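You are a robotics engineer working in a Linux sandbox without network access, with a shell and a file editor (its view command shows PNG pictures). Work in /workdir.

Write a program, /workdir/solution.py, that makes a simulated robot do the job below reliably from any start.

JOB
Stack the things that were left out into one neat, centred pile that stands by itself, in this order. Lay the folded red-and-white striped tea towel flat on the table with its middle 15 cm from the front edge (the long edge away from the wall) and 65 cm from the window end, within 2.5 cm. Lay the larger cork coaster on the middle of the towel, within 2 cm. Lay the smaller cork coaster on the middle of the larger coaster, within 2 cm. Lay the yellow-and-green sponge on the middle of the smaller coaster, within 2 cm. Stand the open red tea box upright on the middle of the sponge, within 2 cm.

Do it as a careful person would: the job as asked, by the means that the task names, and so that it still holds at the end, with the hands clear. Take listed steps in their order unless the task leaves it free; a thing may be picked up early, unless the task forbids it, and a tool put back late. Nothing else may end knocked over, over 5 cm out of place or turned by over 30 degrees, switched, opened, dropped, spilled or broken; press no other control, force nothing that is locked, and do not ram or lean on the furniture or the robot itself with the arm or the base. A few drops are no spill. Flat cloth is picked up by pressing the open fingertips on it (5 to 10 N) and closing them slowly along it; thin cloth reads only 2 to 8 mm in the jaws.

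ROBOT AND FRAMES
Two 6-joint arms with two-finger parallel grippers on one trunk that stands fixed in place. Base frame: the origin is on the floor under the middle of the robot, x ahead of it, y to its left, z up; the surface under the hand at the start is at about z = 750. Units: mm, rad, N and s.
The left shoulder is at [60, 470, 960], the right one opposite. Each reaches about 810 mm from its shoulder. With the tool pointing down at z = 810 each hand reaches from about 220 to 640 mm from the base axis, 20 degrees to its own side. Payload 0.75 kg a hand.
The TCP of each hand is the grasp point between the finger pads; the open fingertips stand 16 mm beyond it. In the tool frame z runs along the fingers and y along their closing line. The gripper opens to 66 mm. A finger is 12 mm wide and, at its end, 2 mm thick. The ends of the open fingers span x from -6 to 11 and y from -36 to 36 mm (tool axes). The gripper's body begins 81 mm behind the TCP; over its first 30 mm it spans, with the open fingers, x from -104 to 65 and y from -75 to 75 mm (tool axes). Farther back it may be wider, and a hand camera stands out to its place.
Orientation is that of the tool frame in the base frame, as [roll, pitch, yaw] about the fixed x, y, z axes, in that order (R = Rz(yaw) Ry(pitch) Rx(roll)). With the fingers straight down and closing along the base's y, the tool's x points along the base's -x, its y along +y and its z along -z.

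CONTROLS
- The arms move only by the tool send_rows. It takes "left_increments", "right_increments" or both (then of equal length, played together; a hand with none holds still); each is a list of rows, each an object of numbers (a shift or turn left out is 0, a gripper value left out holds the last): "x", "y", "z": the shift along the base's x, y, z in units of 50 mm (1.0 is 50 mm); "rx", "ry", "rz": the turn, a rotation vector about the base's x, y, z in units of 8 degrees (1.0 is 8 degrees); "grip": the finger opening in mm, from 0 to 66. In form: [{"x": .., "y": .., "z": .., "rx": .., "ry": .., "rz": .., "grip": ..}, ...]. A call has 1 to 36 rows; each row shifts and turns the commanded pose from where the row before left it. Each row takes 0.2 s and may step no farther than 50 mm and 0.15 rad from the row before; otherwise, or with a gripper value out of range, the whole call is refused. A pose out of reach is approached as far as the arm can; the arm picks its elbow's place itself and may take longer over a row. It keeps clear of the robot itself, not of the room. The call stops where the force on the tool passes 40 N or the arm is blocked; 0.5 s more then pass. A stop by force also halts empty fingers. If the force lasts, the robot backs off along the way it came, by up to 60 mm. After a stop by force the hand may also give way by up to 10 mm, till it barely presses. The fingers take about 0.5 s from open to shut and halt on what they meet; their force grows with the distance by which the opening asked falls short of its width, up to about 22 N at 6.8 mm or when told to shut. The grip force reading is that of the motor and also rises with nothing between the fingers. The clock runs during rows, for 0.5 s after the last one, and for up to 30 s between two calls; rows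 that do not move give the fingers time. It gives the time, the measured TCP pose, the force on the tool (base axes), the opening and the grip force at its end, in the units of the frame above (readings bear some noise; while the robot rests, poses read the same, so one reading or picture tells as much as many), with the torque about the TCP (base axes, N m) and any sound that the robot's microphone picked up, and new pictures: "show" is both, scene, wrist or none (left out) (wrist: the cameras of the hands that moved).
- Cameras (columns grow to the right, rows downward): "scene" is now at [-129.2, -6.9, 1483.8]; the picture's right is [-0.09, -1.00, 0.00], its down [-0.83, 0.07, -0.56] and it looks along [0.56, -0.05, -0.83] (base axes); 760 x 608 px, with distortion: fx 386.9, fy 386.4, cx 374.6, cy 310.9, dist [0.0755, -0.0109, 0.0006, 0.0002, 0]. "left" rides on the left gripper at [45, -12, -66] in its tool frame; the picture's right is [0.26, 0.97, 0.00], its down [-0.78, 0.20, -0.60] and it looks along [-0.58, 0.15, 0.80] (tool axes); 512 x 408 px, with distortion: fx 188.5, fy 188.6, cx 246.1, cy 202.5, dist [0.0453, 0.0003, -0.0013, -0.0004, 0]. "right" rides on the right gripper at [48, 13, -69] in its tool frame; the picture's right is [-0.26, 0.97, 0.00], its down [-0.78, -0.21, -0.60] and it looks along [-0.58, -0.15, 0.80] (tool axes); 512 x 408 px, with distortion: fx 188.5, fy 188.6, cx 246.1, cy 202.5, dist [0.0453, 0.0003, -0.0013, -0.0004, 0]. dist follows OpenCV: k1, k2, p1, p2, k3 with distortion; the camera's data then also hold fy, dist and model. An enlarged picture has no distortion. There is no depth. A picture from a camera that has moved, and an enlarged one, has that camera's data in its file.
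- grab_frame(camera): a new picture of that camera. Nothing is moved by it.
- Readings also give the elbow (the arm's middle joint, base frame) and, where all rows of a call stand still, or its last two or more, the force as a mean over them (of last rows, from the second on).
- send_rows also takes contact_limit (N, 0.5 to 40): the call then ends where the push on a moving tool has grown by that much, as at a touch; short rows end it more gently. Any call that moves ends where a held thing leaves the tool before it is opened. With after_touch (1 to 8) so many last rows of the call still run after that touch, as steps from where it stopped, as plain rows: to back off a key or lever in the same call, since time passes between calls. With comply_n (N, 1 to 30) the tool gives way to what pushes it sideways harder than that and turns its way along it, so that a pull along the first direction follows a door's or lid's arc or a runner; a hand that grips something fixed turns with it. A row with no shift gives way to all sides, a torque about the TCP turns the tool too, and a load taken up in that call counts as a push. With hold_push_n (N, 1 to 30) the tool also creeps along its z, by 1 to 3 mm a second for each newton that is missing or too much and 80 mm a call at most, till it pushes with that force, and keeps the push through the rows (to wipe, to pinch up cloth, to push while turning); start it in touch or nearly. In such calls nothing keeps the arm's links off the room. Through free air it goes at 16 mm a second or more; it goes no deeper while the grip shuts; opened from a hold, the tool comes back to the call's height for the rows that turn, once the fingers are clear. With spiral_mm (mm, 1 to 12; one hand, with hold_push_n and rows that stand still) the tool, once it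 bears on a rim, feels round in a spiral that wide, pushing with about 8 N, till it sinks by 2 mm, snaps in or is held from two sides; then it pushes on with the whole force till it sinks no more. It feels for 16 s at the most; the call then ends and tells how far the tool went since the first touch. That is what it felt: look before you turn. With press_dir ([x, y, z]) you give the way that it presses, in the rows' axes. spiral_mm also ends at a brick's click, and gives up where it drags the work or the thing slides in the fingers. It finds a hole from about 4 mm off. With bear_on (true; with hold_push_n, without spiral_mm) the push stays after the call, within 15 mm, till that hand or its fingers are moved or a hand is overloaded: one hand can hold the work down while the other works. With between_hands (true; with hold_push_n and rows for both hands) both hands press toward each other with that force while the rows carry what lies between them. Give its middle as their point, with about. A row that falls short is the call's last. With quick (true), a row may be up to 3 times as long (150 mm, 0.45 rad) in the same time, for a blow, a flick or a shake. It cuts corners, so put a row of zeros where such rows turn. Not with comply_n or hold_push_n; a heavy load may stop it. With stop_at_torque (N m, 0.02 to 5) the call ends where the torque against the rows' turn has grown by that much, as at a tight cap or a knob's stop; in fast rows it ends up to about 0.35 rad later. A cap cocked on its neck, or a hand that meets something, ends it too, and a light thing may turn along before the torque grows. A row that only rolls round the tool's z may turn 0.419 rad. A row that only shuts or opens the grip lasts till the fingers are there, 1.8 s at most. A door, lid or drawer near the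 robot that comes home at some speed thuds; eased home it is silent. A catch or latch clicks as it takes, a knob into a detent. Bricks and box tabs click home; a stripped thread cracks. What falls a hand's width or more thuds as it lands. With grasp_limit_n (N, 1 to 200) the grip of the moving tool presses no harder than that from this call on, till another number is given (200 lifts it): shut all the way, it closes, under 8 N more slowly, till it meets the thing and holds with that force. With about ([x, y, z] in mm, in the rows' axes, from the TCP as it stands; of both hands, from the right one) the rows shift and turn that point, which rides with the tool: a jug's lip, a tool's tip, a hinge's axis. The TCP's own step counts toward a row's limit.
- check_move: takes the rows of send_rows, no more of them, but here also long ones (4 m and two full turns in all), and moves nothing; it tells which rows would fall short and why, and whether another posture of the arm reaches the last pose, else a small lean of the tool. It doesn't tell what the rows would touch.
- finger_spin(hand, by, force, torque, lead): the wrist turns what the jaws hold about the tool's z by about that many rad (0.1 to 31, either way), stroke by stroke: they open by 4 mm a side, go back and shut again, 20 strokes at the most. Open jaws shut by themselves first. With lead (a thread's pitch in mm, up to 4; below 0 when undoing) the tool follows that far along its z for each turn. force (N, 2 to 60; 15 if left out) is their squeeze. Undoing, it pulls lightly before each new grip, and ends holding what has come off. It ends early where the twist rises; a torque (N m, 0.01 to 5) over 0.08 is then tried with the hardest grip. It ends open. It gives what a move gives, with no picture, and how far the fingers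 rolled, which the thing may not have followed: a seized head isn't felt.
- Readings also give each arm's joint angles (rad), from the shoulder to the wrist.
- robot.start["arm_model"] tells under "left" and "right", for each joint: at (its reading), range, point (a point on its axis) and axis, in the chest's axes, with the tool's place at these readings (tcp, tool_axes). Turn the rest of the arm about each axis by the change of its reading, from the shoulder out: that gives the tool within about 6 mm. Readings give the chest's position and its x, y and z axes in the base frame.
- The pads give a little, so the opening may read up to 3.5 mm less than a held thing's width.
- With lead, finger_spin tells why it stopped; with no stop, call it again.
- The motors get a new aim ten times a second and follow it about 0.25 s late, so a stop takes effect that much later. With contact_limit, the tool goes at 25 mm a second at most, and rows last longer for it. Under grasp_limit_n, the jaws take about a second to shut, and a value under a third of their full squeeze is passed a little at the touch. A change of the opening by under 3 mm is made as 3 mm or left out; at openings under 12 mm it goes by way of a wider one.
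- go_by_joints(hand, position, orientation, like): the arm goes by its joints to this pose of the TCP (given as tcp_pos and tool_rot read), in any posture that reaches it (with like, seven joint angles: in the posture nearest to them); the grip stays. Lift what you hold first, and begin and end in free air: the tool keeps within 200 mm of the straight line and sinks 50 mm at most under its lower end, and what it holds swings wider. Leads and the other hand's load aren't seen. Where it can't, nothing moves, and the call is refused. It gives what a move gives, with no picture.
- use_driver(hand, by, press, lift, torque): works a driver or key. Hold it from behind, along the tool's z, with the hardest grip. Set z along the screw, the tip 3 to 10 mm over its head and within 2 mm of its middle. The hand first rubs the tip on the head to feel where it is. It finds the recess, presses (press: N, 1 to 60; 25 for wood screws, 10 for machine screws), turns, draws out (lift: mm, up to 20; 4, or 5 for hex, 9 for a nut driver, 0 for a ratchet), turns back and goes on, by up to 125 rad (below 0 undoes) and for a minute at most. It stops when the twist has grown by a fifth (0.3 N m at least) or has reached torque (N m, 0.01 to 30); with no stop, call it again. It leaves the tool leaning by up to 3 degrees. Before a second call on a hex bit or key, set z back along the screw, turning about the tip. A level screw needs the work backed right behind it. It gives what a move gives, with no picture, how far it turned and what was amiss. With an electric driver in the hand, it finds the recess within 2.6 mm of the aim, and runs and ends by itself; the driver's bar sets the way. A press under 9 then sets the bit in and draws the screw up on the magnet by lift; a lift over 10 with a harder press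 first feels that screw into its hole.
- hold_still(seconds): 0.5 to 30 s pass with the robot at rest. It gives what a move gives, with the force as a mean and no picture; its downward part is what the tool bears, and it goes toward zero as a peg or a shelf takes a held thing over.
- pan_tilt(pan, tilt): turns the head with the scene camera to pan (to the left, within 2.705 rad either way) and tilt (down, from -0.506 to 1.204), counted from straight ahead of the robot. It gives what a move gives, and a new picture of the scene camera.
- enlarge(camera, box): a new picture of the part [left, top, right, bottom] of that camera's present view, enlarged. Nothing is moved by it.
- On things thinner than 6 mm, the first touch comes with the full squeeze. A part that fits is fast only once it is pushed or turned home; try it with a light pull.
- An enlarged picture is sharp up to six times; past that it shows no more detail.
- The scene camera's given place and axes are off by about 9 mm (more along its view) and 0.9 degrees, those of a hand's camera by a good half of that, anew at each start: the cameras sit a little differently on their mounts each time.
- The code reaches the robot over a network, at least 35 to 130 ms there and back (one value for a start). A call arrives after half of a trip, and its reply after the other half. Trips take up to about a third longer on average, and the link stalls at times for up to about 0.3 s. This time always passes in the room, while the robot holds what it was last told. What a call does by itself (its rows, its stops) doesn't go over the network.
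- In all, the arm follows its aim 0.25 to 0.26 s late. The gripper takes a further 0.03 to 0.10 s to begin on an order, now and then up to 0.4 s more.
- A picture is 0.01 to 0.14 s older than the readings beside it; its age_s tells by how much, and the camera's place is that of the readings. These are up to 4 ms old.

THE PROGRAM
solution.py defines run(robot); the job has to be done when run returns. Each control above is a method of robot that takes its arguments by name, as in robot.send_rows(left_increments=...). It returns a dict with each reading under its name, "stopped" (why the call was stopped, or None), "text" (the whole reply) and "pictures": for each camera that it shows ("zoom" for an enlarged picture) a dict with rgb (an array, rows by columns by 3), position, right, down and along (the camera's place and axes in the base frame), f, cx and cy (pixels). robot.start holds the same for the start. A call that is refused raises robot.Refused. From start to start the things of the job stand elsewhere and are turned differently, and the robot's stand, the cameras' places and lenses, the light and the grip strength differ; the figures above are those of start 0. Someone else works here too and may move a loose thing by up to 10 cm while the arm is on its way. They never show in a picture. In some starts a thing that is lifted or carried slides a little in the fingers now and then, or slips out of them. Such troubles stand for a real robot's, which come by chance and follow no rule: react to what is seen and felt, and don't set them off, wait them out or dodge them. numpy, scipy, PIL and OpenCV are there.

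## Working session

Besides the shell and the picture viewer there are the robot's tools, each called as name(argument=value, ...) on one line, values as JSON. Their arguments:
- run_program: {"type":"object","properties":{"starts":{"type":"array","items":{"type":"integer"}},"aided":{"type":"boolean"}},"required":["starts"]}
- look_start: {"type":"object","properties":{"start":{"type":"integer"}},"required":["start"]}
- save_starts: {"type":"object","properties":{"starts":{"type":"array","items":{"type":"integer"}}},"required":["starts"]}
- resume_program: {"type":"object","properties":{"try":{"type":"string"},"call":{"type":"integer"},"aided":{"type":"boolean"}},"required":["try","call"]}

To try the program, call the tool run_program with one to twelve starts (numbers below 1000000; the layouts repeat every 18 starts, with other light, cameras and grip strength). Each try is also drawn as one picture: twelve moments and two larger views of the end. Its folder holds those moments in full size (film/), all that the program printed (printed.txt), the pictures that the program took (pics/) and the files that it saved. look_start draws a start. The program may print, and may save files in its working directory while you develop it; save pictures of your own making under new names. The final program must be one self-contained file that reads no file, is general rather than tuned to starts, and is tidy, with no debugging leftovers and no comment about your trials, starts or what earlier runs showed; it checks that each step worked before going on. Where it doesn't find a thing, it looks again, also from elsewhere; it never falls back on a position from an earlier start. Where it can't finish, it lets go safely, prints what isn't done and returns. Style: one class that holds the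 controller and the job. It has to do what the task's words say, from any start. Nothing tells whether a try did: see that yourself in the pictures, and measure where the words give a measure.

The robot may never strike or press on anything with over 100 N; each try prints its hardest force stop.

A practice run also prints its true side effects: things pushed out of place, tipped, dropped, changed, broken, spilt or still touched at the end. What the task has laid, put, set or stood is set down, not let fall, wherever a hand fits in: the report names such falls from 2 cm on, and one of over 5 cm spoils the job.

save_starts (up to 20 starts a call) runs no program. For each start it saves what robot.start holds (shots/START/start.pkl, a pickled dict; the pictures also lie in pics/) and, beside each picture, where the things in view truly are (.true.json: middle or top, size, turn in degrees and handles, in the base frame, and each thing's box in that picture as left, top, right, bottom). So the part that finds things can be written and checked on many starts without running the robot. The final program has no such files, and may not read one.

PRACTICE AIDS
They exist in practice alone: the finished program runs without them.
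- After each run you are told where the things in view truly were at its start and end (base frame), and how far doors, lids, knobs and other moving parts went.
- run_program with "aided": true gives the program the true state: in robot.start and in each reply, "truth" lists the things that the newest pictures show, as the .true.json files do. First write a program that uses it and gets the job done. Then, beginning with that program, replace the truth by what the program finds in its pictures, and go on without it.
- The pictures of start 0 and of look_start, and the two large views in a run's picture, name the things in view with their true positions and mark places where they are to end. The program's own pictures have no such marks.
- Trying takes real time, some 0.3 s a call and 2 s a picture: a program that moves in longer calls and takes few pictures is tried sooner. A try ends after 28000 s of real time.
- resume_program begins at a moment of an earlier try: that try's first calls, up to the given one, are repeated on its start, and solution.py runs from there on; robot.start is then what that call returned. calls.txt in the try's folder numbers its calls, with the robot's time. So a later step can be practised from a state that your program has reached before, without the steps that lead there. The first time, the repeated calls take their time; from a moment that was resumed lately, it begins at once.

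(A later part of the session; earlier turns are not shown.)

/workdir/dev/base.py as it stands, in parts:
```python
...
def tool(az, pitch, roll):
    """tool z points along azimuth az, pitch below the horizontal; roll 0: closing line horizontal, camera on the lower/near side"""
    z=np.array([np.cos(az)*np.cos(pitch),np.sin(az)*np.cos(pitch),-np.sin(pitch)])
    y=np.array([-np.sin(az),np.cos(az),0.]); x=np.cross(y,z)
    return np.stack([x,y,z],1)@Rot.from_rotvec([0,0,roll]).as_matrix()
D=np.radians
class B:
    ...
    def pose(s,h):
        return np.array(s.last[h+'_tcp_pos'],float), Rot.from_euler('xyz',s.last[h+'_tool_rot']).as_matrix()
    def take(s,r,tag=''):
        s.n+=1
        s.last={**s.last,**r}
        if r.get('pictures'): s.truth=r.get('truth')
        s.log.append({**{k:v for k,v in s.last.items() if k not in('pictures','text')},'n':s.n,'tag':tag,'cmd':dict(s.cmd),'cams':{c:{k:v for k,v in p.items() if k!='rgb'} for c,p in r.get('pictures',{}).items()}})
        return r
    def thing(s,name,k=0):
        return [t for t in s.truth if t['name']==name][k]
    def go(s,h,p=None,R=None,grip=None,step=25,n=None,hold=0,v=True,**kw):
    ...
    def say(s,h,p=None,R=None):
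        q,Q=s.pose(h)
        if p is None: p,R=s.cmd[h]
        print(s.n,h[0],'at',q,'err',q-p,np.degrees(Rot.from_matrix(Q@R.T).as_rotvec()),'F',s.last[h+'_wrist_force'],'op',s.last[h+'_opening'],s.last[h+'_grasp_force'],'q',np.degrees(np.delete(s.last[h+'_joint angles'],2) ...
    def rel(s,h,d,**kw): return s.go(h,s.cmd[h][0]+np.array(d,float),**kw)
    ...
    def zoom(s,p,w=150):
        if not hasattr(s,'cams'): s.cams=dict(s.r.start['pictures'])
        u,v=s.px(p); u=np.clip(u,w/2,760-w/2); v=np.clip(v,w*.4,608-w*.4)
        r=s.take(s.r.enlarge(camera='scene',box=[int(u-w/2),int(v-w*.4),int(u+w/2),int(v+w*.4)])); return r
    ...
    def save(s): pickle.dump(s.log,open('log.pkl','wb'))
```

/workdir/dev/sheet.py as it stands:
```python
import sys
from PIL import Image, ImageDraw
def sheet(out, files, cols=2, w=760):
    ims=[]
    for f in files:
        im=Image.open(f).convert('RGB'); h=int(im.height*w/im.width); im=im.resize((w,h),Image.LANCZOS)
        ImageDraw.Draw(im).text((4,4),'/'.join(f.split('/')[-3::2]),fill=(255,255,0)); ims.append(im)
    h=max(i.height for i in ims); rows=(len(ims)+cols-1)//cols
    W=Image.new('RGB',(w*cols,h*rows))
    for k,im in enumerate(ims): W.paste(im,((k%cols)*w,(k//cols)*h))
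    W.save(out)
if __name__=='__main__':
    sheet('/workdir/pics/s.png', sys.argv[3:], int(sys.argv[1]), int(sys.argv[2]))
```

run_program(starts=[0], aided=true)

```text
start 0: the program ran to its end; ended at 67 s after 54 calls; force stops 0; side effects: none; picture: runs/004_start0/film.png
truly, at the start (base frame, mm): folded tea towel middle [289.0, 324.0, 758.0], turned 66.0 degrees; table top [580.0, 150.0, 750.0], turned -90.0 degrees; coaster middle [500.0, -100.0, 848.0], turned -90.0 degrees; coaster middle [550.0, 70.0, 853.0], turned -90.0 degrees; sponge middle [575.0, 260.0, 766.0]; tea box middle [395.0, -156.0, 789.0], turned -90.0 degrees; mug middle [510.0, -82.0, 797.0], turned 90.0 degrees; milk jug middle [568.0, 70.0, 800.0], turned 0.0 degrees; mug middle [520.0, 445.0, 797.0], turned 110.0 degrees; green ice cream ball middle [581.0, -188.0, 779.0], turned -50.0 degrees; blue ice cream ball middle [563.0, -220.0, 779.0], turned -10.0 degrees; blue ice cream ball middle [580.0, -208.0, 767.0], turned 110.0 degrees; green ice cream ball middle [578.0, -233.0, 767.0], turned 150.0 degrees; green ice cream ball middle [618.0, -188.0, 779.0], turned -90.0 degrees; small bowl middle [600.0, -220.0, 773.0], turned -90.0 degrees; green ice cream ball middle [600.0, -220.0, 767.0], turned -90.0 degrees
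truly, at the end (base frame, mm): folded tea towel middle [289.0, 324.0, 758.0], turned 66.0 degrees; coaster middle [500.0, -100.0, 848.0], turned -90.0 degrees; coaster middle [550.0, 70.0, 853.0], turned -90.0 degrees; sponge middle [575.0, 260.0, 766.0]; tea box middle [395.0, -156.0, 789.0], turned -90.0 degrees; milk jug middle [568.0, 70.0, 800.0], turned 0.0 degrees; mug middle [510.0, -82.0, 797.0], turned 90.0 degrees; green ice cream ball middle [581.0, -188.0, 779.0], turned -50.0 degrees; blue ice cream ball middle [563.0, -220.0, 779.0], turned -10.0 degrees; blue ice cream ball middle [580.0, -208.0, 767.0], turned 110.0 degrees; cocoa biscuit middle [555.0, -459.0, 761.0], turned -90.0 degrees; green ice cream ball middle [618.0, -188.0, 779.0], turned -90.0 degrees; cocoa biscuit middle [555.0, -511.0, 761.0], turned -86.0 degrees; green ice cream ball middle [578.0, -233.0, 767.0], turned 150.0 degrees; small bowl middle [600.0, -220.0, 773.0], turned -90.0 degrees; green ice cream ball middle [600.0, -220.0, 767.0], turned -90.0 degrees
truly, parts that move: window handle turns from 0 (shut) to 90 (open) degrees: 0 at the start, 0 to 0 on the way, 0 at the end
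1 r at [ 323.5 -417.3 1074.4] err [3.5 2.7 4.4] [ 0.4  0.4 -0.1] F [12.3, 4.0, 4.0] op 66.0 0.0 q [ 11 -17 105   1  92  11]
2 l at [397.6 198.6 958.5] err [-2.4 -1.4  8.5] [-0.4 -0.3 -0.2] F [1.4, -1.8, 5.5] op 66.0 0.1 q [39 16 88  0 75 38]
0 1 [-2.9  0.1  6. ] [-4.4  0.5  3.7] [-4.3 -0.6  3. ] [-3.4  0.5  2.9] [-3.6  0.5  3.2] [-3.3  0.5  2.1]
0 -1 [-1.1  0.5  2.2] [0.9 0.5 2.1] [0.8 0.8 0.2] [ 1.1  0.9 -1.9] [ 1.1  0.9 -3.6] [ 1.1  1.  -5.6]
1 1 [-0.6  0.4 -8. ] [-1.2 -1.4 -9.4] [-1.4 -1.9 -9.2] [-1.2 -1.5 -8. ] [-1.5 -0.9 -7.6] [-0.3 -1.4 -7.5]
1 -1 [-0.4  0.7 -7.5] [-0.5  2.5 -7.4] [-1.8  2.9 -7.2] [-0.9  2.7 -5. ] [-1.5  3.4 -4.7] [-0.8  2.5 -1.5]
2 1 [-1.3  2.8 -3. ] [-0.5  2.4 -3. ] [-0.8  2.5 -4.4] [-1.2  2.1 -4.4] [-1.5  2.2 -6.1] [-1.2  1.9 -5.8]
2 -1 [-1.2  1.8 -3.6] [-0.6  1.2 -1.5] [ 0.2  0.4 -0.2] [0.5 0.1 1.3] [0.3 0.2 1.3] [-0.1  0.4  1.7]
39 l at [399.6 200.5 951.1] err [-0.4  0.5  1.1] [-0.1  0.  -0.3] F [4.1, -2.5, 2.6] op 66.0 0.0 q [38 17 88  0 75 38]
40 l at [399.2 200.6 950.6] err [-0.8  0.6  0.6] [-0.   0.  -0.3] F [1.5, -1.9, 2.1] op 66.0 0.0 q [38 17 89  0 75 38]
41 l at [399.1 200.6 950.4] err [-0.9  0.6  0.4] [ 0.   0.1 -0.3] F [2.1, -1.0, 2.1] op 66.0 0.0 q [38 17 89  0 75 38]
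42 l at [399.  200.5 950.2] err [-1.   0.5  0.2] [ 0.   0.1 -0.3] F [1.3, -0.4, 1.4] op 66.0 0.1 q [39 17 89  0 75 38]
43 l at [ 377.8   51.8 1000.6] err [-2.2  1.8  0.6] [ 0.3  1.  -0.8] F [-10.2, 4.8, 3.8] op 66.0 0.0 q [  34   23  111  115   67 -139]
45 l at [ 378.2   51.4 1000.9] err [-1.8  1.4  0.9] [-0.1  0.8 -1.1] F [-9.6, 4.9, 4.1] op 0.0 17.5 q [  34   24  111  115   67 -139]
47 l at [378.8  50.8 999.7] err [-1.2  0.8 -0.3] [ 1.8 53.1 -1.3] F [-8.4, 5.2, 0.4] op 0.0 17.4 q [  34   24  110  113   67 -175]
49 l at [ 380.6   50.2 1004.4] err [0.6 0.2 4.4] [ 0.5 51.6 -1.4] F [-3.1, 1.1, 3.0] op 66.0 0.1 q [  34   24  110  114   67 -132]
51 l at [ 384.4   50.4 1000.7] err [4.4 0.4 0.7] [-0.8 52.8  0.8] F [3.1, -0.9, -1.6] op 66.0 0.1 q [ 34  24 111 117  66 -43]
53 l at [382.3  50.3 989.2] err [  2.3   0.3 -10.8] [ 2.  53.4  2. ] F [4.1, -3.2, -8.2] op 66.0 0.0 q [ 35  24 111 115  64  48]
```

```bash
cd /workdir/runs/004_start0/pics; ls | grep png | tr '\n' ' '; python3 /workdir/dev/sheet.py 3 560 04[468]_zoom.png 05[024]_zoom.png 045_left.png 049_left.png 051_left.png
```

```text
000_left.png 000_right.png 000_scene.png 052_zoom.png 053_left.png 055_zoom.png 056_left.png 057_zoom.png 058_left.png 059_zoom.png 060_left.png 062_zoom.png 063_left.png 064_zoom.png Traceback (most recent call last):
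  File "/workdir/dev/sheet.py", line 13, in <module>
    sheet('/workdir/pics/s.png', sys.argv[3:], int(sys.argv[1]), int(sys.argv[2]))
    ~~~~~^^^^^^^^^^^^^^^^^^^^^^^^^^^^^^^^^^^^^^^^^^^^^^^^^^^^^^^^^^^^^^^^^^^^^^^^^
  File "/workdir/dev/sheet.py", line 6, in sheet
    im=Image.open(f).convert('RGB'); h=int(im.height*w/im.width); im=im.resize((w,h),Image.LANCZOS)
       ~~~~~~~~~~^^^
    fp = builtins.open(filename, "rb")
FileNotFoundError: [Errno 2] No such file or directory: '04[468]_zoom.png'
```

View /workdir/pics/s.png

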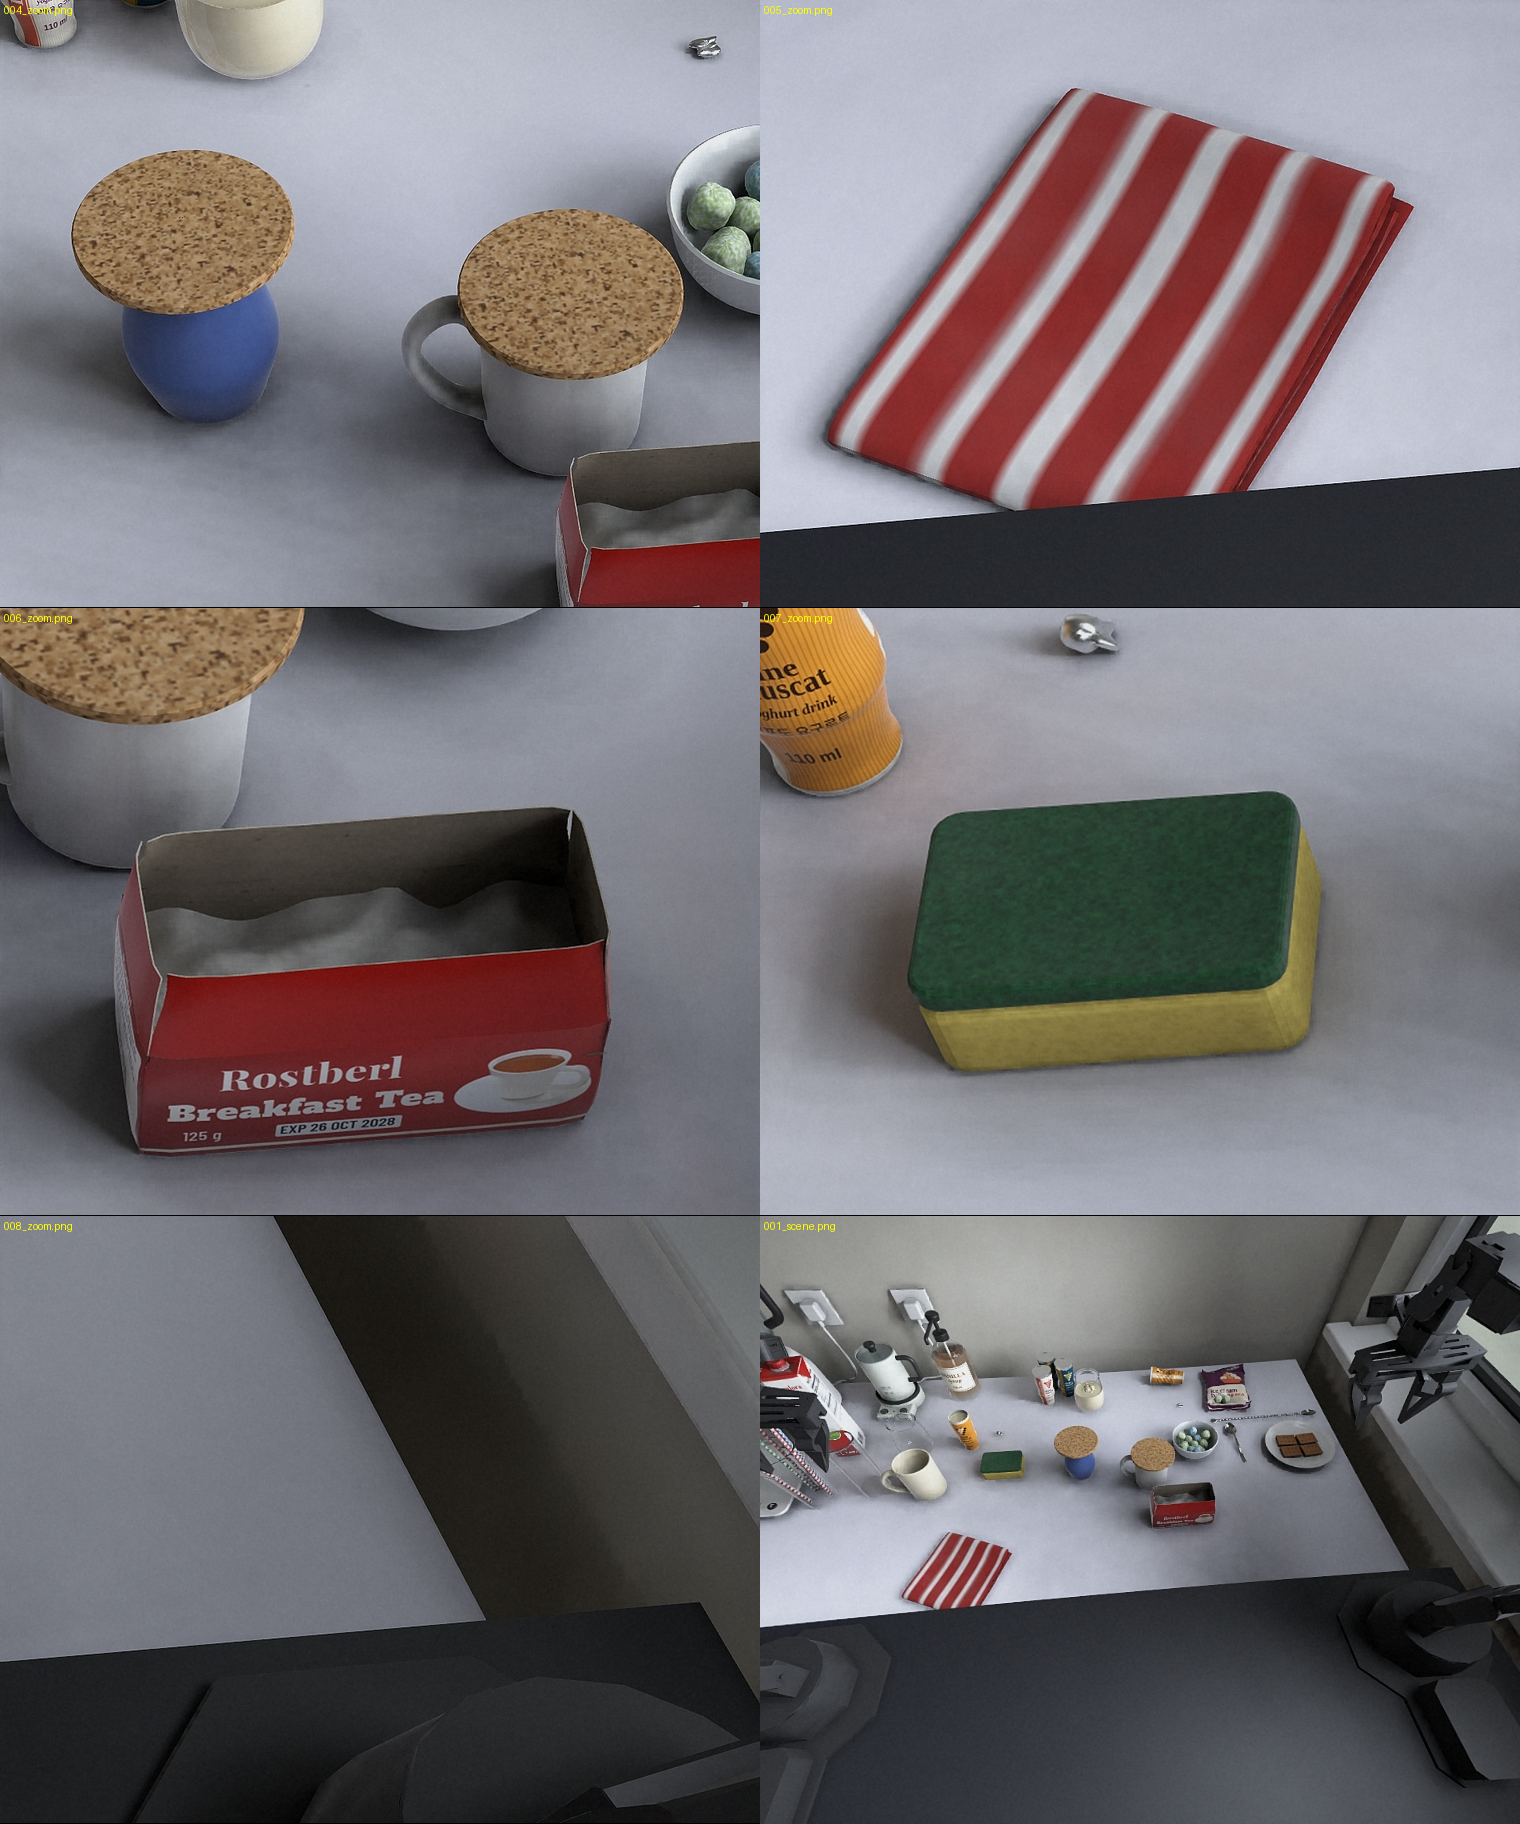

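View /workdir/runs/003_start15/pics/000_scene.png

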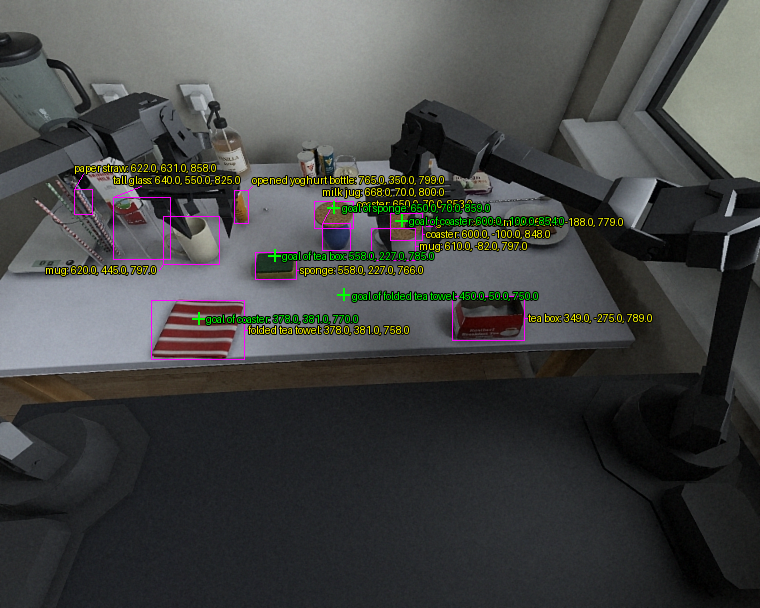

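```bash
cd /workdir/runs/004_start0/pics; tail -14 ../calls.txt | tr '\n' ';'; python3 /workdir/dev/sheet.py 3 500 *_zoom.png 053_left.png 058_left.png 060_left.png
```

```text
41 45.2 s hold_still;42 48.8 s hold_still;43 53.0 s send_rows;44 53.1 s enlarge;45 55.0 s send_rows;46 55.1 s enlarge;47 57.1 s send_rows;48 57.3 s enlarge;49 59.3 s send_rows;50 59.4 s enlarge;51 63.0 s send_rows;52 63.1 s enlarge;53 66.5 s send_rows;54 66.7 s enlarge;
```

View /workdir/pics/s.png

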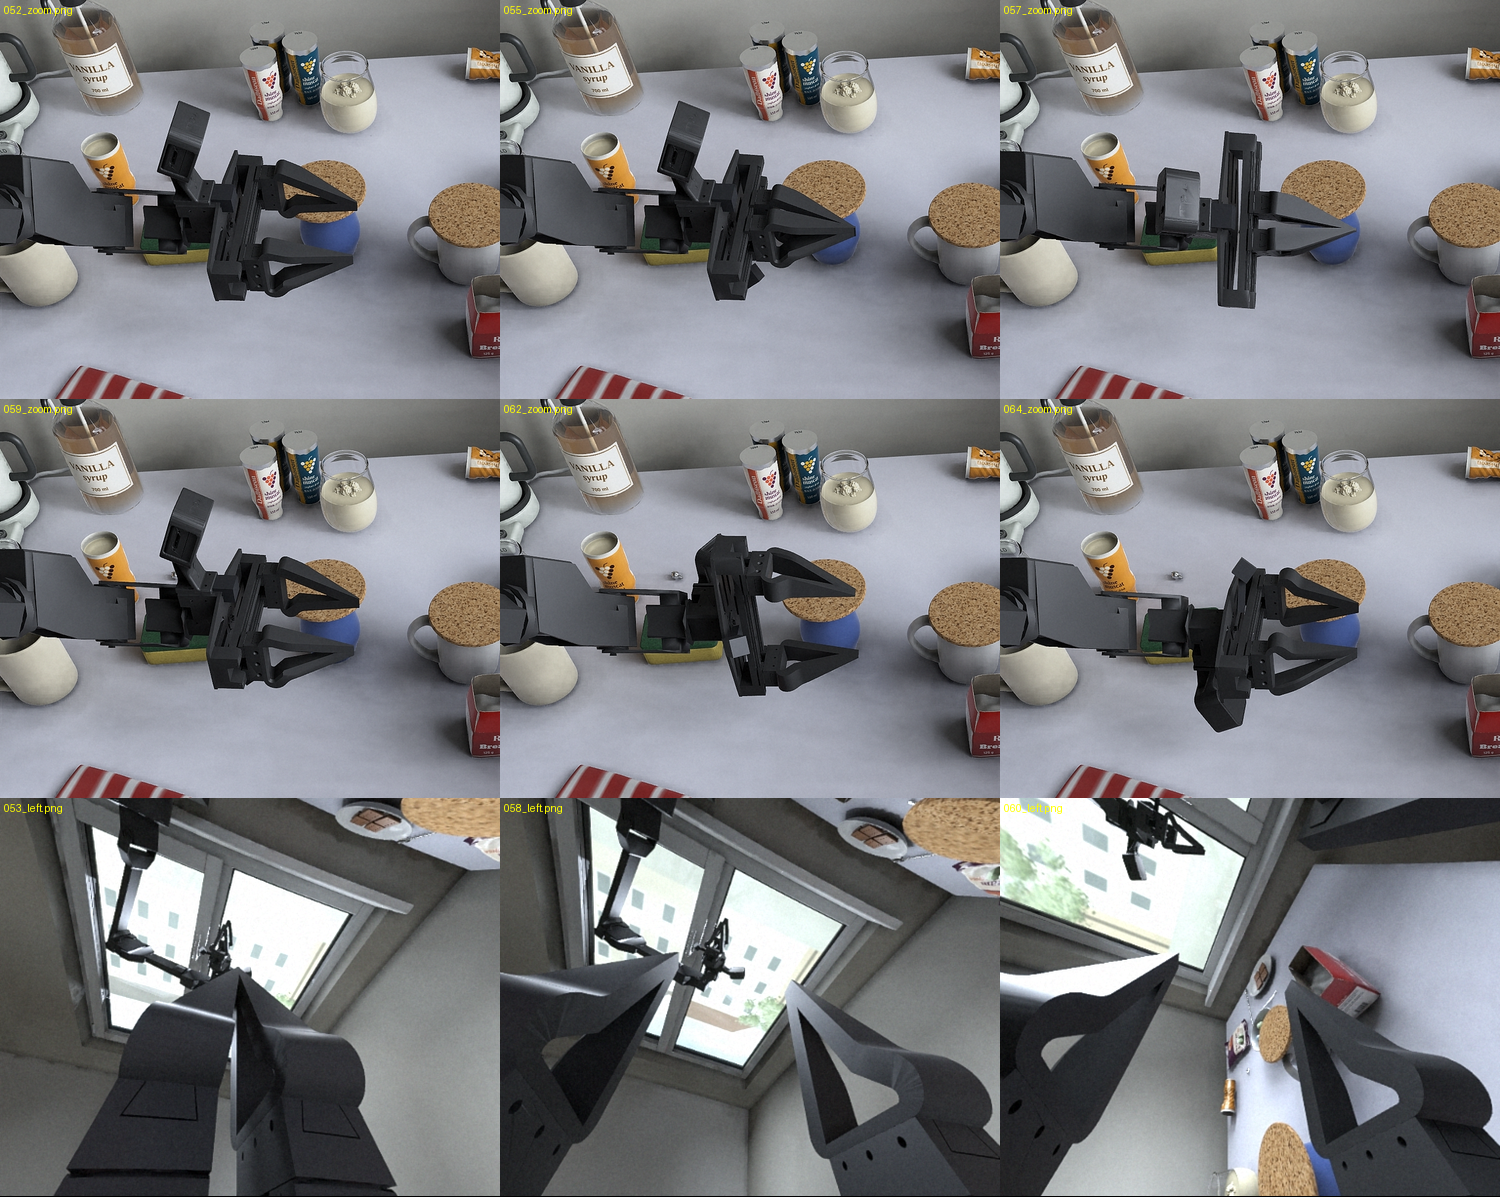

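```bash
cd /workdir; cat > solution.py <<'EOF'
import sys; sys.path.insert(0,'/workdir/dev')
from base import *
def run(robot):
    b=B(robot)
    t=b.thing('folded tea towel'); c=np.array(t['centre']); x0=b.thing('table')['top'][0]-380
    b.go('right',[320,-420,1070],tool(0,D(90),0))
    R=tool(D(-20),D(90),0)
    b.go('left',[c[0],c[1],900],R,show='wrist')
    b.go('left',[c[0],c[1],800],R,show='wrist'); b.zoom(c,200)
    r=b.rel('left',[0,0,-40],step=3,contact_limit=4); print(r['text'][:300])
    b.zoom(c,200)
    r=b.take(robot.send_rows(left_increments=[{}]*4+[{'grip':66-3.3*(i+1)} for i in range(20)]+[{}]*3,hold_push_n=7,show='wrist')); print(r['text'][:400])
    b.cmd['left']=b.pose('left'); b.say('left'); b.zoom(c,200); print(b.thing('folded tea towel'))
    b.rel('left',[0,0,25],step=5); b.zoom(c,200); print(b.thing('folded tea towel'))
    b.rel('left',[0,0,50],step=5); b.zoom(c,200); print(b.thing('folded tea towel'))
    g=np.array([x0+150,50,b.cmd['left'][0][2]])
    b.go('left',g,step=12); b.zoom(g-[0,0,50],200); print(b.thing('folded tea towel'))
    b.rel('left',[0,0,-70],step=5); b.zoom(g-[0,0,70],200); print(b.thing('folded tea towel'))
    b.rel('left',[0,0,0],n=10,grip=66);
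    b.rel('left',[0,0,120],step=10); b.zoom(g-[0,0,70],200); print(b.thing('folded tea towel'))
    b.save()
EOF
```

```text
(no output)
```

run_program(starts=[3], aided=true)

```text
start 3: the program ran to its end; ended at 35 s after 19 calls; force stops 0; side effects: none; picture: runs/005_start3/film.png
truly, at the start (base frame, mm): folded tea towel middle [375.0, 234.0, 758.0], turned -168.0 degrees; table top [630.0, 150.0, 750.0], turned -90.0 degrees; coaster middle [550.0, -100.0, 848.0], turned -90.0 degrees; coaster middle [600.0, 70.0, 853.0], turned -90.0 degrees; sponge middle [616.0, 193.0, 766.0]; tea box middle [370.0, -247.0, 789.0], turned -90.0 degrees; mug middle [560.0, -82.0, 797.0], turned 90.0 degrees; blue ice cream ball middle [613.0, -220.0, 779.0], turned -10.0 degrees; green ice cream ball middle [631.0, -188.0, 779.0], turned -50.0 degrees; milk jug middle [618.0, 70.0, 800.0], turned 0.0 degrees; mug middle [570.0, 445.0, 797.0], turned 110.0 degrees; blue ice cream ball middle [630.0, -208.0, 767.0], turned 110.0 degrees; small bowl middle [650.0, -220.0, 773.0], turned -90.0 degrees; green ice cream ball middle [650.0, -220.0, 767.0], turned -90.0 degrees; green ice cream ball middle [668.0, -188.0, 779.0], turned -90.0 degrees; green ice cream ball middle [649.0, -245.0, 767.0], turned -50.0 degrees
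truly, at the end (base frame, mm): folded tea towel middle [366.0, 205.0, 758.0], turned -168.0 degrees; coaster middle [550.0, -100.0, 848.0], turned -90.0 degrees; coaster middle [600.0, 70.0, 853.0], turned -90.0 degrees; sponge middle [616.0, 193.0, 766.0]; tea box middle [370.0, -247.0, 789.0], turned -90.0 degrees; milk jug middle [618.0, 70.0, 800.0], turned 0.0 degrees; mug middle [560.0, -82.0, 797.0], turned 90.0 degrees; green ice cream ball middle [631.0, -188.0, 779.0], turned -50.0 degrees; blue ice cream ball middle [613.0, -220.0, 779.0], turned -10.0 degrees; blue ice cream ball middle [630.0, -208.0, 767.0], turned 110.0 degrees; green ice cream ball middle [650.0, -195.0, 767.0], turned 70.0 degrees; green ice cream ball middle [668.0, -188.0, 779.0], turned -90.0 degrees; small bowl middle [650.0, -220.0, 773.0], turned -90.0 degrees; green ice cream ball middle [650.0, -220.0, 767.0], turned -90.0 degrees; green ice cream ball middle [671.0, -208.0, 767.0], turned 30.0 degrees; green ice cream ball middle [649.0, -245.0, 767.0], turned -50.0 degrees
 [2.0, -0.5, -1.4] op 65.8 0.1 q [ 37  27 111   0  42  17]
t: 9.1
left_tcp_pos: [374.4, 233.8, 781.1]
left_tool_rot: [-3.134, 0.009, 2.794]
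left_wrist_force: [2.0, -0.5, -1.4]
left_moment: [-0.23, -0.25, 0.05]
left_opening: 65.8
left_grasp_force: 0.1
left_joint angles: [0.642, 0.466, 0.0, 1.93, 0.007, 0.735, 0.288]
left_elbow: [210.0, 358.0, 1200.9]
right_t
t: 15.3
left_tcp_pos: [379.9, 233.1, 776.9]
left_tool_rot: [-3.135, 0.03, 2.8]
left_wrist_force: [1.2, 2.9, 12.2]
left_mean force: [-2.25, 3.91, 11.06]
left_moment: [0.2, 0.38, 0.05]
left_opening: 0.0
left_grasp_force: 16.3
left_joint angles: [0.637, 0.478, 0.0, 1.929, -0.002, 0.705, 0.295]
left_elbow: [213.0, 356.1, 1198.8]
right_tcp_pos: [322.8, -419.5, 1071.7]
right_tool_rot: [3.133, -0.007, 3.
7 l at [379.9 233.1 776.9] err [0. 0. 0.] [0. 0. 0.] F [1.2, 2.9, 12.2] op 0.0 16.3 q [ 36  27 111   0  40  17]
{'name': 'folded tea towel', 'centre': [373.0, 202.0, 756.0], 'size': [158.0, 164.0, 17.0], 'yaw': -168.0, 'tilt': 0, 'foot_top_z': [747.0, 765.0]}
9 l at [371.9 236.4 782.9] err [ -8.    3.3 -19. ] [ 1.3  2.  -0.2] F [4.9, -3.0, -9.5] op 0.0 16.7 q [ 37  27 111   0  44  17]
{'name': 'folded tea towel', 'centre': [366.0, 205.0, 758.0], 'size': [158.0, 164.0, 17.0], 'yaw': -168.0, 'tilt': 0, 'foot_top_z': [750.0, 766.0]}
11 l at [371.3 235.7 831.2] err [ -8.6   2.6 -20.7] [ 1.2  2.2 -0.2] F [0.4, -0.7, -9.6] op 0.0 16.2 q [ 37  20 109   0  52  17]
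{'name': 'folded tea towel', 'centre': [366.0, 205.0, 758.0], 'size': [158.0, 164.0, 17.0], 'yaw': -168.0, 'tilt': 0, 'foot_top_z': [750.0, 767.0]}
13 l at [397.3  52.6 843. ] err [-2.7  2.6 -8.9] [ 0.3  0.8 -0.2] F [-13.0, 17.1, 1.0] op 0.0 16.2 q [51 43 65  0 70 31]
{'name': 'folded tea towel', 'centre': [366.0, 205.0, 758.0], 'size': [158.0, 164.0, 17.0], 'yaw': -168.0, 'tilt': 0, 'foot_top_z': [750.0, 767.0]}
15 l at [398.7  49.7 777.3] err [-1.3 -0.3 -4.6] [ 0.1  0.5 -0.2] F [1.2, -2.9, 5.3] op 0.0 16.5 q [51 49 67  0 62 31]
{'name': 'folded tea towel', 'centre': [366.0, 205.0, 758.0], 'size': [158.0, 164.0, 17.0], 'yaw': -168.0, 'tilt': 0, 'foot_top_z': [750.0, 767.0]}
17 l at [397.3  50.8 773.9] err [-2.7  0.8 -8. ] [ 0.1  0.7 -0.2] F [-6.9, 8.7, 3.9] op 66.1 0.1 q [51 50 67  0 62 31]
18 l at [394.6  53.3 868.1] err [ -5.4   3.3 -33.8] [ 2.2  2.3 -0.3] F [1.2, -0.9, -8.6] op 66.1 0.1 q [51 43 61  0 78 31]
{'name': 'folded tea towel', 'centre': [366.0, 205.0, 758.0], 'size': [158.0, 164.0, 17.0], 'yaw': -168.0, 'tilt': 0, 'foot_top_z': [750.0, 767.0]}
```

```bash
cd /workdir/runs; cd $(ls | tail -1)/pics; python3 /workdir/dev/sheet.py 4 400 $(ls *.png | grep -v ^000)
```

```text
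(no output)
```

View /workdir/pics/s.png

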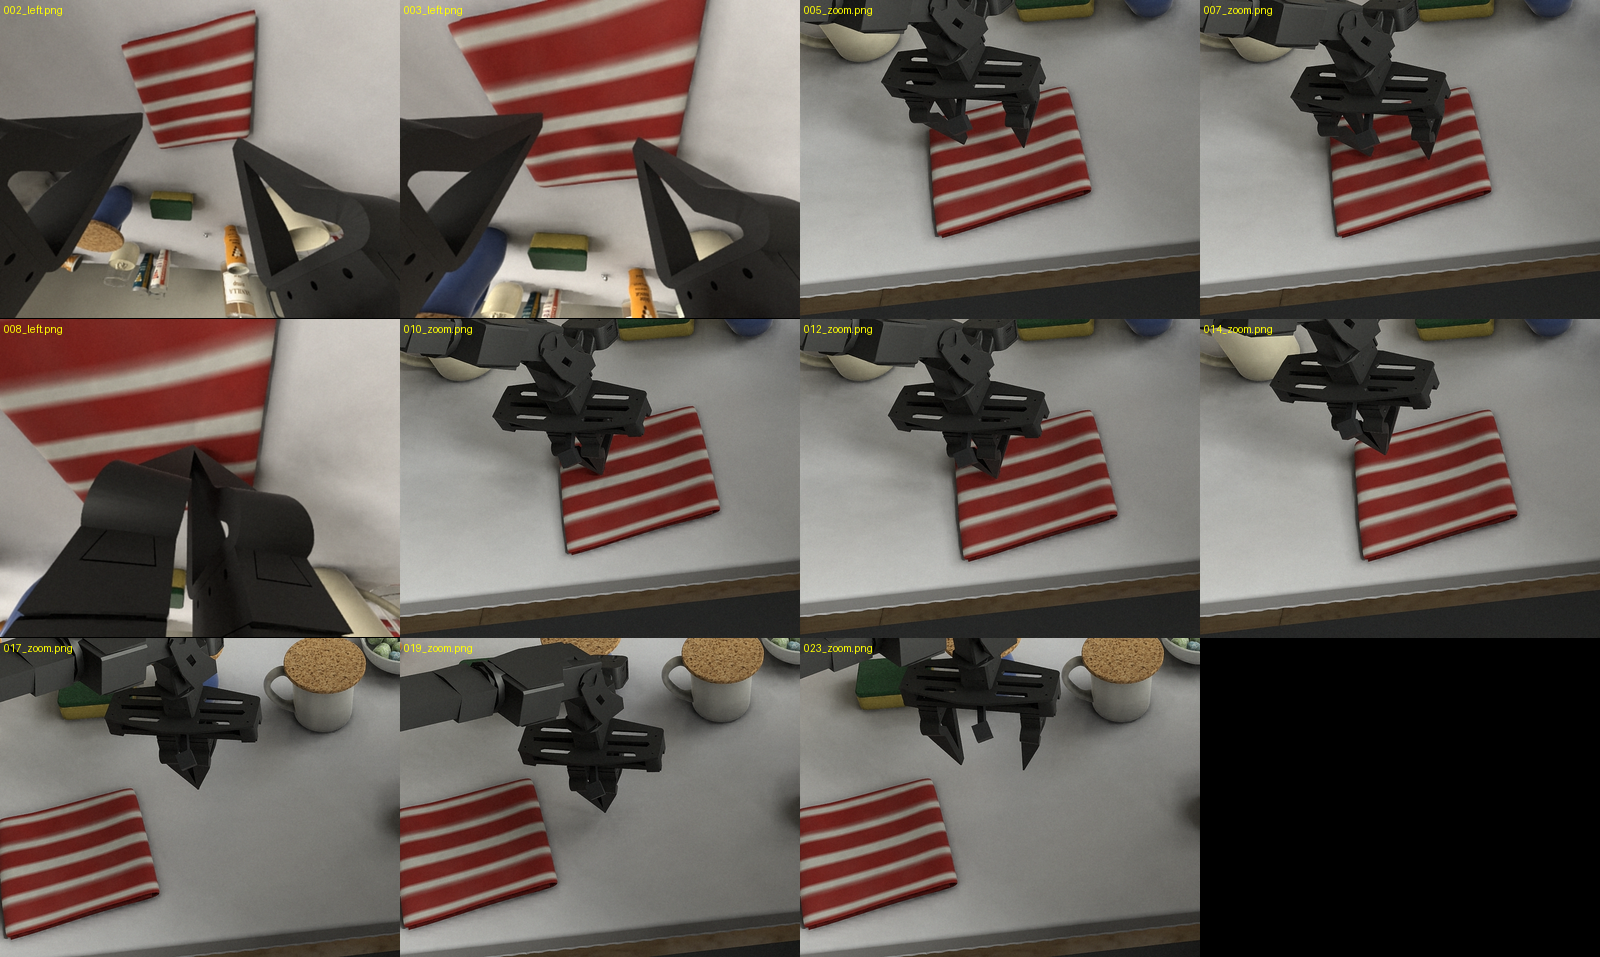

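```bash
cd /workdir; cat > solution.py <<'EOF'
import sys; sys.path.insert(0,'/workdir/dev')
from base import *
def run(robot):
    b=B(robot)
    x0=b.thing('table')['top'][0]-380
    def tw():
        t=b.thing('folded tea towel'); print('    towel',t['centre'],t['yaw'],t['tilt'],t['size']); return np.array(t['centre'])
    b.go('right',[320,-420,1070],tool(0,D(90),0))
    c=tw()
    for az,lean,f in((0,3,10),(0,-3,10),(90,0,10),(0,0,16)):
        R=tool(D(az-40),D(90),0); R=R@Rot.from_rotvec([D(lean),0,0]).as_matrix()
        b.go('left',[c[0],c[1],860],R,grip=66,v=False)
        b.go('left',[c[0],c[1],795],R,v=False)
        b.take(robot.send_rows(left_increments=[{}]*10,hold_push_n=f)); b.say('left')
        r=b.take(robot.send_rows(left_increments=[{'grip':66-2.2*(i+1)} for i in range(30)]+[{}]*3,hold_push_n=f)); b.say('left')
        b.cmd['left']=b.pose('left'); b.zoom(c,200); tw()
        b.rel('left',[0,0,70],step=8); b.zoom(c,200); c=tw()
    R=tool(D(-40),D(90),0)
    b.go('left',[c[0],c[1],860],R,grip=66,v=False)
    b.go('left',[c[0],c[1],795],R,v=False)
    b.take(robot.send_rows(left_increments=[{}]*10,hold_push_n=6)); b.say('left')
    d=np.array([x0+150,50])-c[:2]
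    b.take(robot.send_rows(left_increments=[{'x':d[0]/50/24,'y':d[1]/50/24}]*24+[{}]*3,hold_push_n=6)); b.say('left')
    b.cmd['left']=b.pose('left'); b.zoom([x0+150,50,760],200); tw()
    b.rel('left',[0,0,70],step=8); b.zoom([x0+150,50,760],200); c=tw()
    b.save()
EOF
```

```text
(no output)
```

run_program(starts=[4], aided=true)

```text
start 4: the program ran to its end; ended at 87 s after 36 calls; force stops 0; side effects: none; picture: runs/006_start4/film.png
truly, at the start (base frame, mm): folded tea towel middle [378.0, 308.0, 758.0], turned 117.0 degrees; table top [630.0, 150.0, 750.0], turned -90.0 degrees; coaster middle [550.0, -100.0, 848.0], turned -90.0 degrees; coaster middle [600.0, 70.0, 853.0], turned -90.0 degrees; sponge middle [609.0, 296.0, 766.0]; tea box middle [466.0, -229.0, 789.0], turned -90.0 degrees; mug middle [560.0, -82.0, 797.0], turned 90.0 degrees; milk jug middle [618.0, 70.0, 800.0], turned 0.0 degrees; blue ice cream ball middle [613.0, -220.0, 779.0], turned -10.0 degrees; green ice cream ball middle [631.0, -188.0, 779.0], turned -50.0 degrees
truly, at the end (base frame, mm): folded tea towel middle [398.0, 57.0, 758.0], turned 117.0 degrees; table top [630.0, 150.0, 750.0], turned -90.0 degrees; coaster middle [550.0, -100.0, 848.0], turned -90.0 degrees; coaster middle [600.0, 70.0, 853.0], turned -90.0 degrees; sponge middle [609.0, 296.0, 766.0]; tea box middle [466.0, -229.0, 789.0], turned -90.0 degrees; milk jug middle [618.0, 70.0, 800.0], turned 0.0 degrees; mug middle [560.0, -82.0, 797.0], turned 90.0 degrees; green ice cream ball middle [631.0, -188.0, 779.0], turned -50.0 degrees; window handle middle [246.0, -699.0, 1287.0], turned to 0.0 degrees (shut 0.0, open 90.0); blue ice cream ball middle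 [613.0, -220.0, 779.0], turned -10.0 degrees; blue ice cream ball middle [630.0, -208.0, 767.0], turned 110.0 degrees; green ice cream ball middle [650.0, -195.0, 767.0], turned 70.0 degrees; green ice cream ball middle [668.0, -188.0, 779.0], turned -90.0 degrees; green ice cream ball middle [628.0, -233.0, 767.0], turned 150.0 degrees; small bowl middle [650.0, -220.0, 773.0], turned -90.0 degrees
truly, parts that move: window handle turns from 0 (shut) to 90 (open) degrees: 0 at the start, 0 to 0 on the way, 0 at the end
] err [  0.8   1.3 -15.2] [-0.8 -0.1  0.6] F [-0.5, 0.5, 15.3] op 66.0 0.0 q [ 25  23 119   6  39 -19]
5 l at [382.  310.5 777.8] err [  4.    2.5 -17.2] [-1.2 -0.7  0.1] F [5.3, 2.9, 15.7] op 0.0 25.9 q [ 24  23 119   6  38 -20]
    towel [361.0, 282.0, 756.0] 116.0 1 [158.0, 164.0, 17.0]
7 l at [369.7 311.9 829. ] err [-12.3   1.4 -18.8] [1.1 2.9 0. ] F [-1.3, 0.6, -10.0] op 0.0 26.0 q [ 25  16 118   5  50 -18]
    towel [352.0, 283.0, 758.0] 117.0 0 [158.0, 164.0, 17.0]
11 l at [347.3 280.8 779.4] err [ -4.7  -2.2 -15.6] [ 0.   0.6 -0.3] F [-0.8, 0.1, 16.4] op 66.0 0.3 q [ 35  21 122  -4  37  -2]
12 l at [347.1 277.6 777.8] err [ -4.9  -5.4 -17.2] [-0.4  0.5  0.2] F [0.8, -3.9, 15.1] op 0.0 26.2 q [ 35  21 122  -4  37  -2]
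    towel [373.0, 306.0, 756.0] 118.0 0 [158.0, 164.0, 17.0]
14 l at [340.1 285.8 829.9] err [ -7.    8.2 -17.9] [ 1.8  2.2 -0.1] F [-2.0, 0.6, -9.3] op 0.0 26.5 q [ 35  14 120  -3  49  -3]
    towel [369.0, 311.0, 758.0] 117.0 0 [158.0, 164.0, 17.0]
18 l at [370.8 314.7 778.8] err [  1.8   3.7 -16.2] [-0.2  0.2 -0.1] F [-0.1, 1.2, 16.8] op 66.0 0.6 q [ 27  22 121   0  37  76]
19 l at [368.9 316.6 777.4] err [ -0.1   5.6 -17.6] [-0.2  0.7 -0.3] F [-11.3, 6.3, 14.4] op 0.0 25.2 q [ 26  22 121   1  38  75]
    towel [393.0, 292.0, 756.0] 117.0 0 [158.0, 164.0, 17.0]
21 l at [362.4 318.6 831.3] err [ -6.5   2.  -16.1] [ 1.1  1.8 -0. ] F [-1.0, 0.9, -10.3] op 0.0 25.8 q [ 26  14 120   1  49  76]
    towel [389.0, 294.0, 758.0] 117.0 0 [158.0, 164.0, 17.0]
25 l at [391.1 292.8 777.5] err [  2.1  -1.2 -17.5] [-0.1 -0.3  0.6] F [-6.6, 2.4, 26.4] op 66.0 0.0 q [ 28  25 115   0  40 -11]
26 l at [396.2 293.  777.4] err [  7.2  -1.  -17.6] [-0.7 -1.2  0.2] F [-2.2, 4.6, 21.0] op 0.0 24.7 q [ 28  25 115   0  39 -12]
    towel [382.0, 281.0, 756.0] 117.0 1 [158.0, 164.0, 17.0]
28 l at [381.4 297.4 820.6] err [-14.8   4.4 -26.8] [1.6 3.6 0. ] F [-0.6, 1.3, -9.8] op 0.0 24.9 q [ 28  19 114   0  50 -12]
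    towel [372.0, 284.0, 758.0] 117.0 0 [158.0, 164.0, 17.0]
32 l at [364.5 284.2 779. ] err [ -7.5   0.2 -16. ] [ 0.6  1.2 -0. ] F [1.1, -1.5, 5.6] op 65.8 0.0 q [ 31  23 118   0  40  -9]
33 l at [397.9  57.8 779. ] err [  25.9 -226.2  -16. ] [1.  1.1 0.4] F [-12.3, 19.1, 10.4] op 66.0 0.6 q [51 50 66  0 66 11]
    towel [404.0, 57.0, 756.0] 117.0 0 [158.0, 164.0, 17.0]
35 l at [388.   58.6 818.1] err [ -9.9   0.8 -30.9] [ 2.1  2.1 -0.6] F [-1.0, 1.0, -7.2] op 66.0 0.0 q [51 47 63  1 74 11]
    towel [398.0, 57.0, 758.0] 117.0 0 [158.0, 164.0, 17.0]
```

```bash
cd /workdir/runs; cd $(ls | tail -1)/pics; cat ../printed.txt | head -20;  python3 /workdir/dev/sheet.py 4 380 $(ls *.png | grep -v ^000)
```

```text
1 r at [ 323.8 -417.3 1073.3] err [3.8 2.7 3.3] [ 0.8  0.6 -0. ] F [13.7, 3.7, 6.4] op 66.0 0.0 q [ 11 -17 105   1  92  11]
    towel [378.0, 308.0, 758.0] 117.0 0 [158.0, 164.0, 17.0]
4 l at [378.8 309.3 779.8] err [  0.8   1.3 -15.2] [-0.8 -0.1  0.6] F [-0.5, 0.5, 15.3] op 66.0 0.0 q [ 25  23 119   6  39 -19]
5 l at [382.  310.5 777.8] err [  4.    2.5 -17.2] [-1.2 -0.7  0.1] F [5.3, 2.9, 15.7] op 0.0 25.9 q [ 24  23 119   6  38 -20]
    towel [361.0, 282.0, 756.0] 116.0 1 [158.0, 164.0, 17.0]
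7 l at [369.7 311.9 829. ] err [-12.3   1.4 -18.8] [1.1 2.9 0. ] F [-1.3, 0.6, -10.0] op 0.0 26.0 q [ 25  16 118   5  50 -18]
    towel [352.0, 283.0, 758.0] 117.0 0 [158.0, 164.0, 17.0]
11 l at [347.3 280.8 779.4] err [ -4.7  -2.2 -15.6] [ 0.   0.6 -0.3] F [-0.8, 0.1, 16.4] op 66.0 0.3 q [ 35  21 122  -4  37  -2]
12 l at [347.1 277.6 777.8] err [ -4.9  -5.4 -17.2] [-0.4  0.5  0.2] F [0.8, -3.9, 15.1] op 0.0 26.2 q [ 35  21 122  -4  37  -2]
    towel [373.0, 306.0, 756.0] 118.0 0 [158.0, 164.0, 17.0]
14 l at [340.1 285.8 829.9] err [ -7.    8.2 -17.9] [ 1.8  2.2 -0.1] F [-2.0, 0.6, -9.3] op 0.0 26.5 q [ 35  14 120  -3  49  -3]
    towel [369.0, 311.0, 758.0] 117.0 0 [158.0, 164.0, 17.0]
18 l at [370.8 314.7 778.8] err [  1.8   3.7 -16.2] [-0.2  0.2 -0.1] F [-0.1, 1.2, 16.8] op 66.0 0.6 q [ 27  22 121   0  37  76]
19 l at [368.9 316.6 777.4] err [ -0.1   5.6 -17.6] [-0.2  0.7 -0.3] F [-11.3, 6.3, 14.4] op 0.0 25.2 q [ 26  22 121   1  38  75]
    towel [393.0, 292.0, 756.0] 117.0 0 [158.0, 164.0, 17.0]
21 l at [362.4 318.6 831.3] err [ -6.5   2.  -16.1] [ 1.1  1.8 -0. ] F [-1.0, 0.9, -10.3] op 0.0 25.8 q [ 26  14 120   1  49  76]
    towel [389.0, 294.0, 758.0] 117.0 0 [158.0, 164.0, 17.0]
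25 l at [391.1 292.8 777.5] err [  2.1  -1.2 -17.5] [-0.1 -0.3  0.6] F [-6.6, 2.4, 26.4] op 66.0 0.0 q [ 28  25 115   0  40 -11]
26 l at [396.2 293.  777.4] err [  7.2  -1.  -17.6] [-0.7 -1.2  0.2] F [-2.2, 4.6, 21.0] op 0.0 24.7 q [ 28  25 115   0  39 -12]
    towel [382.0, 281.0, 756.0] 117.0 1 [158.0, 164.0, 17.0]
```

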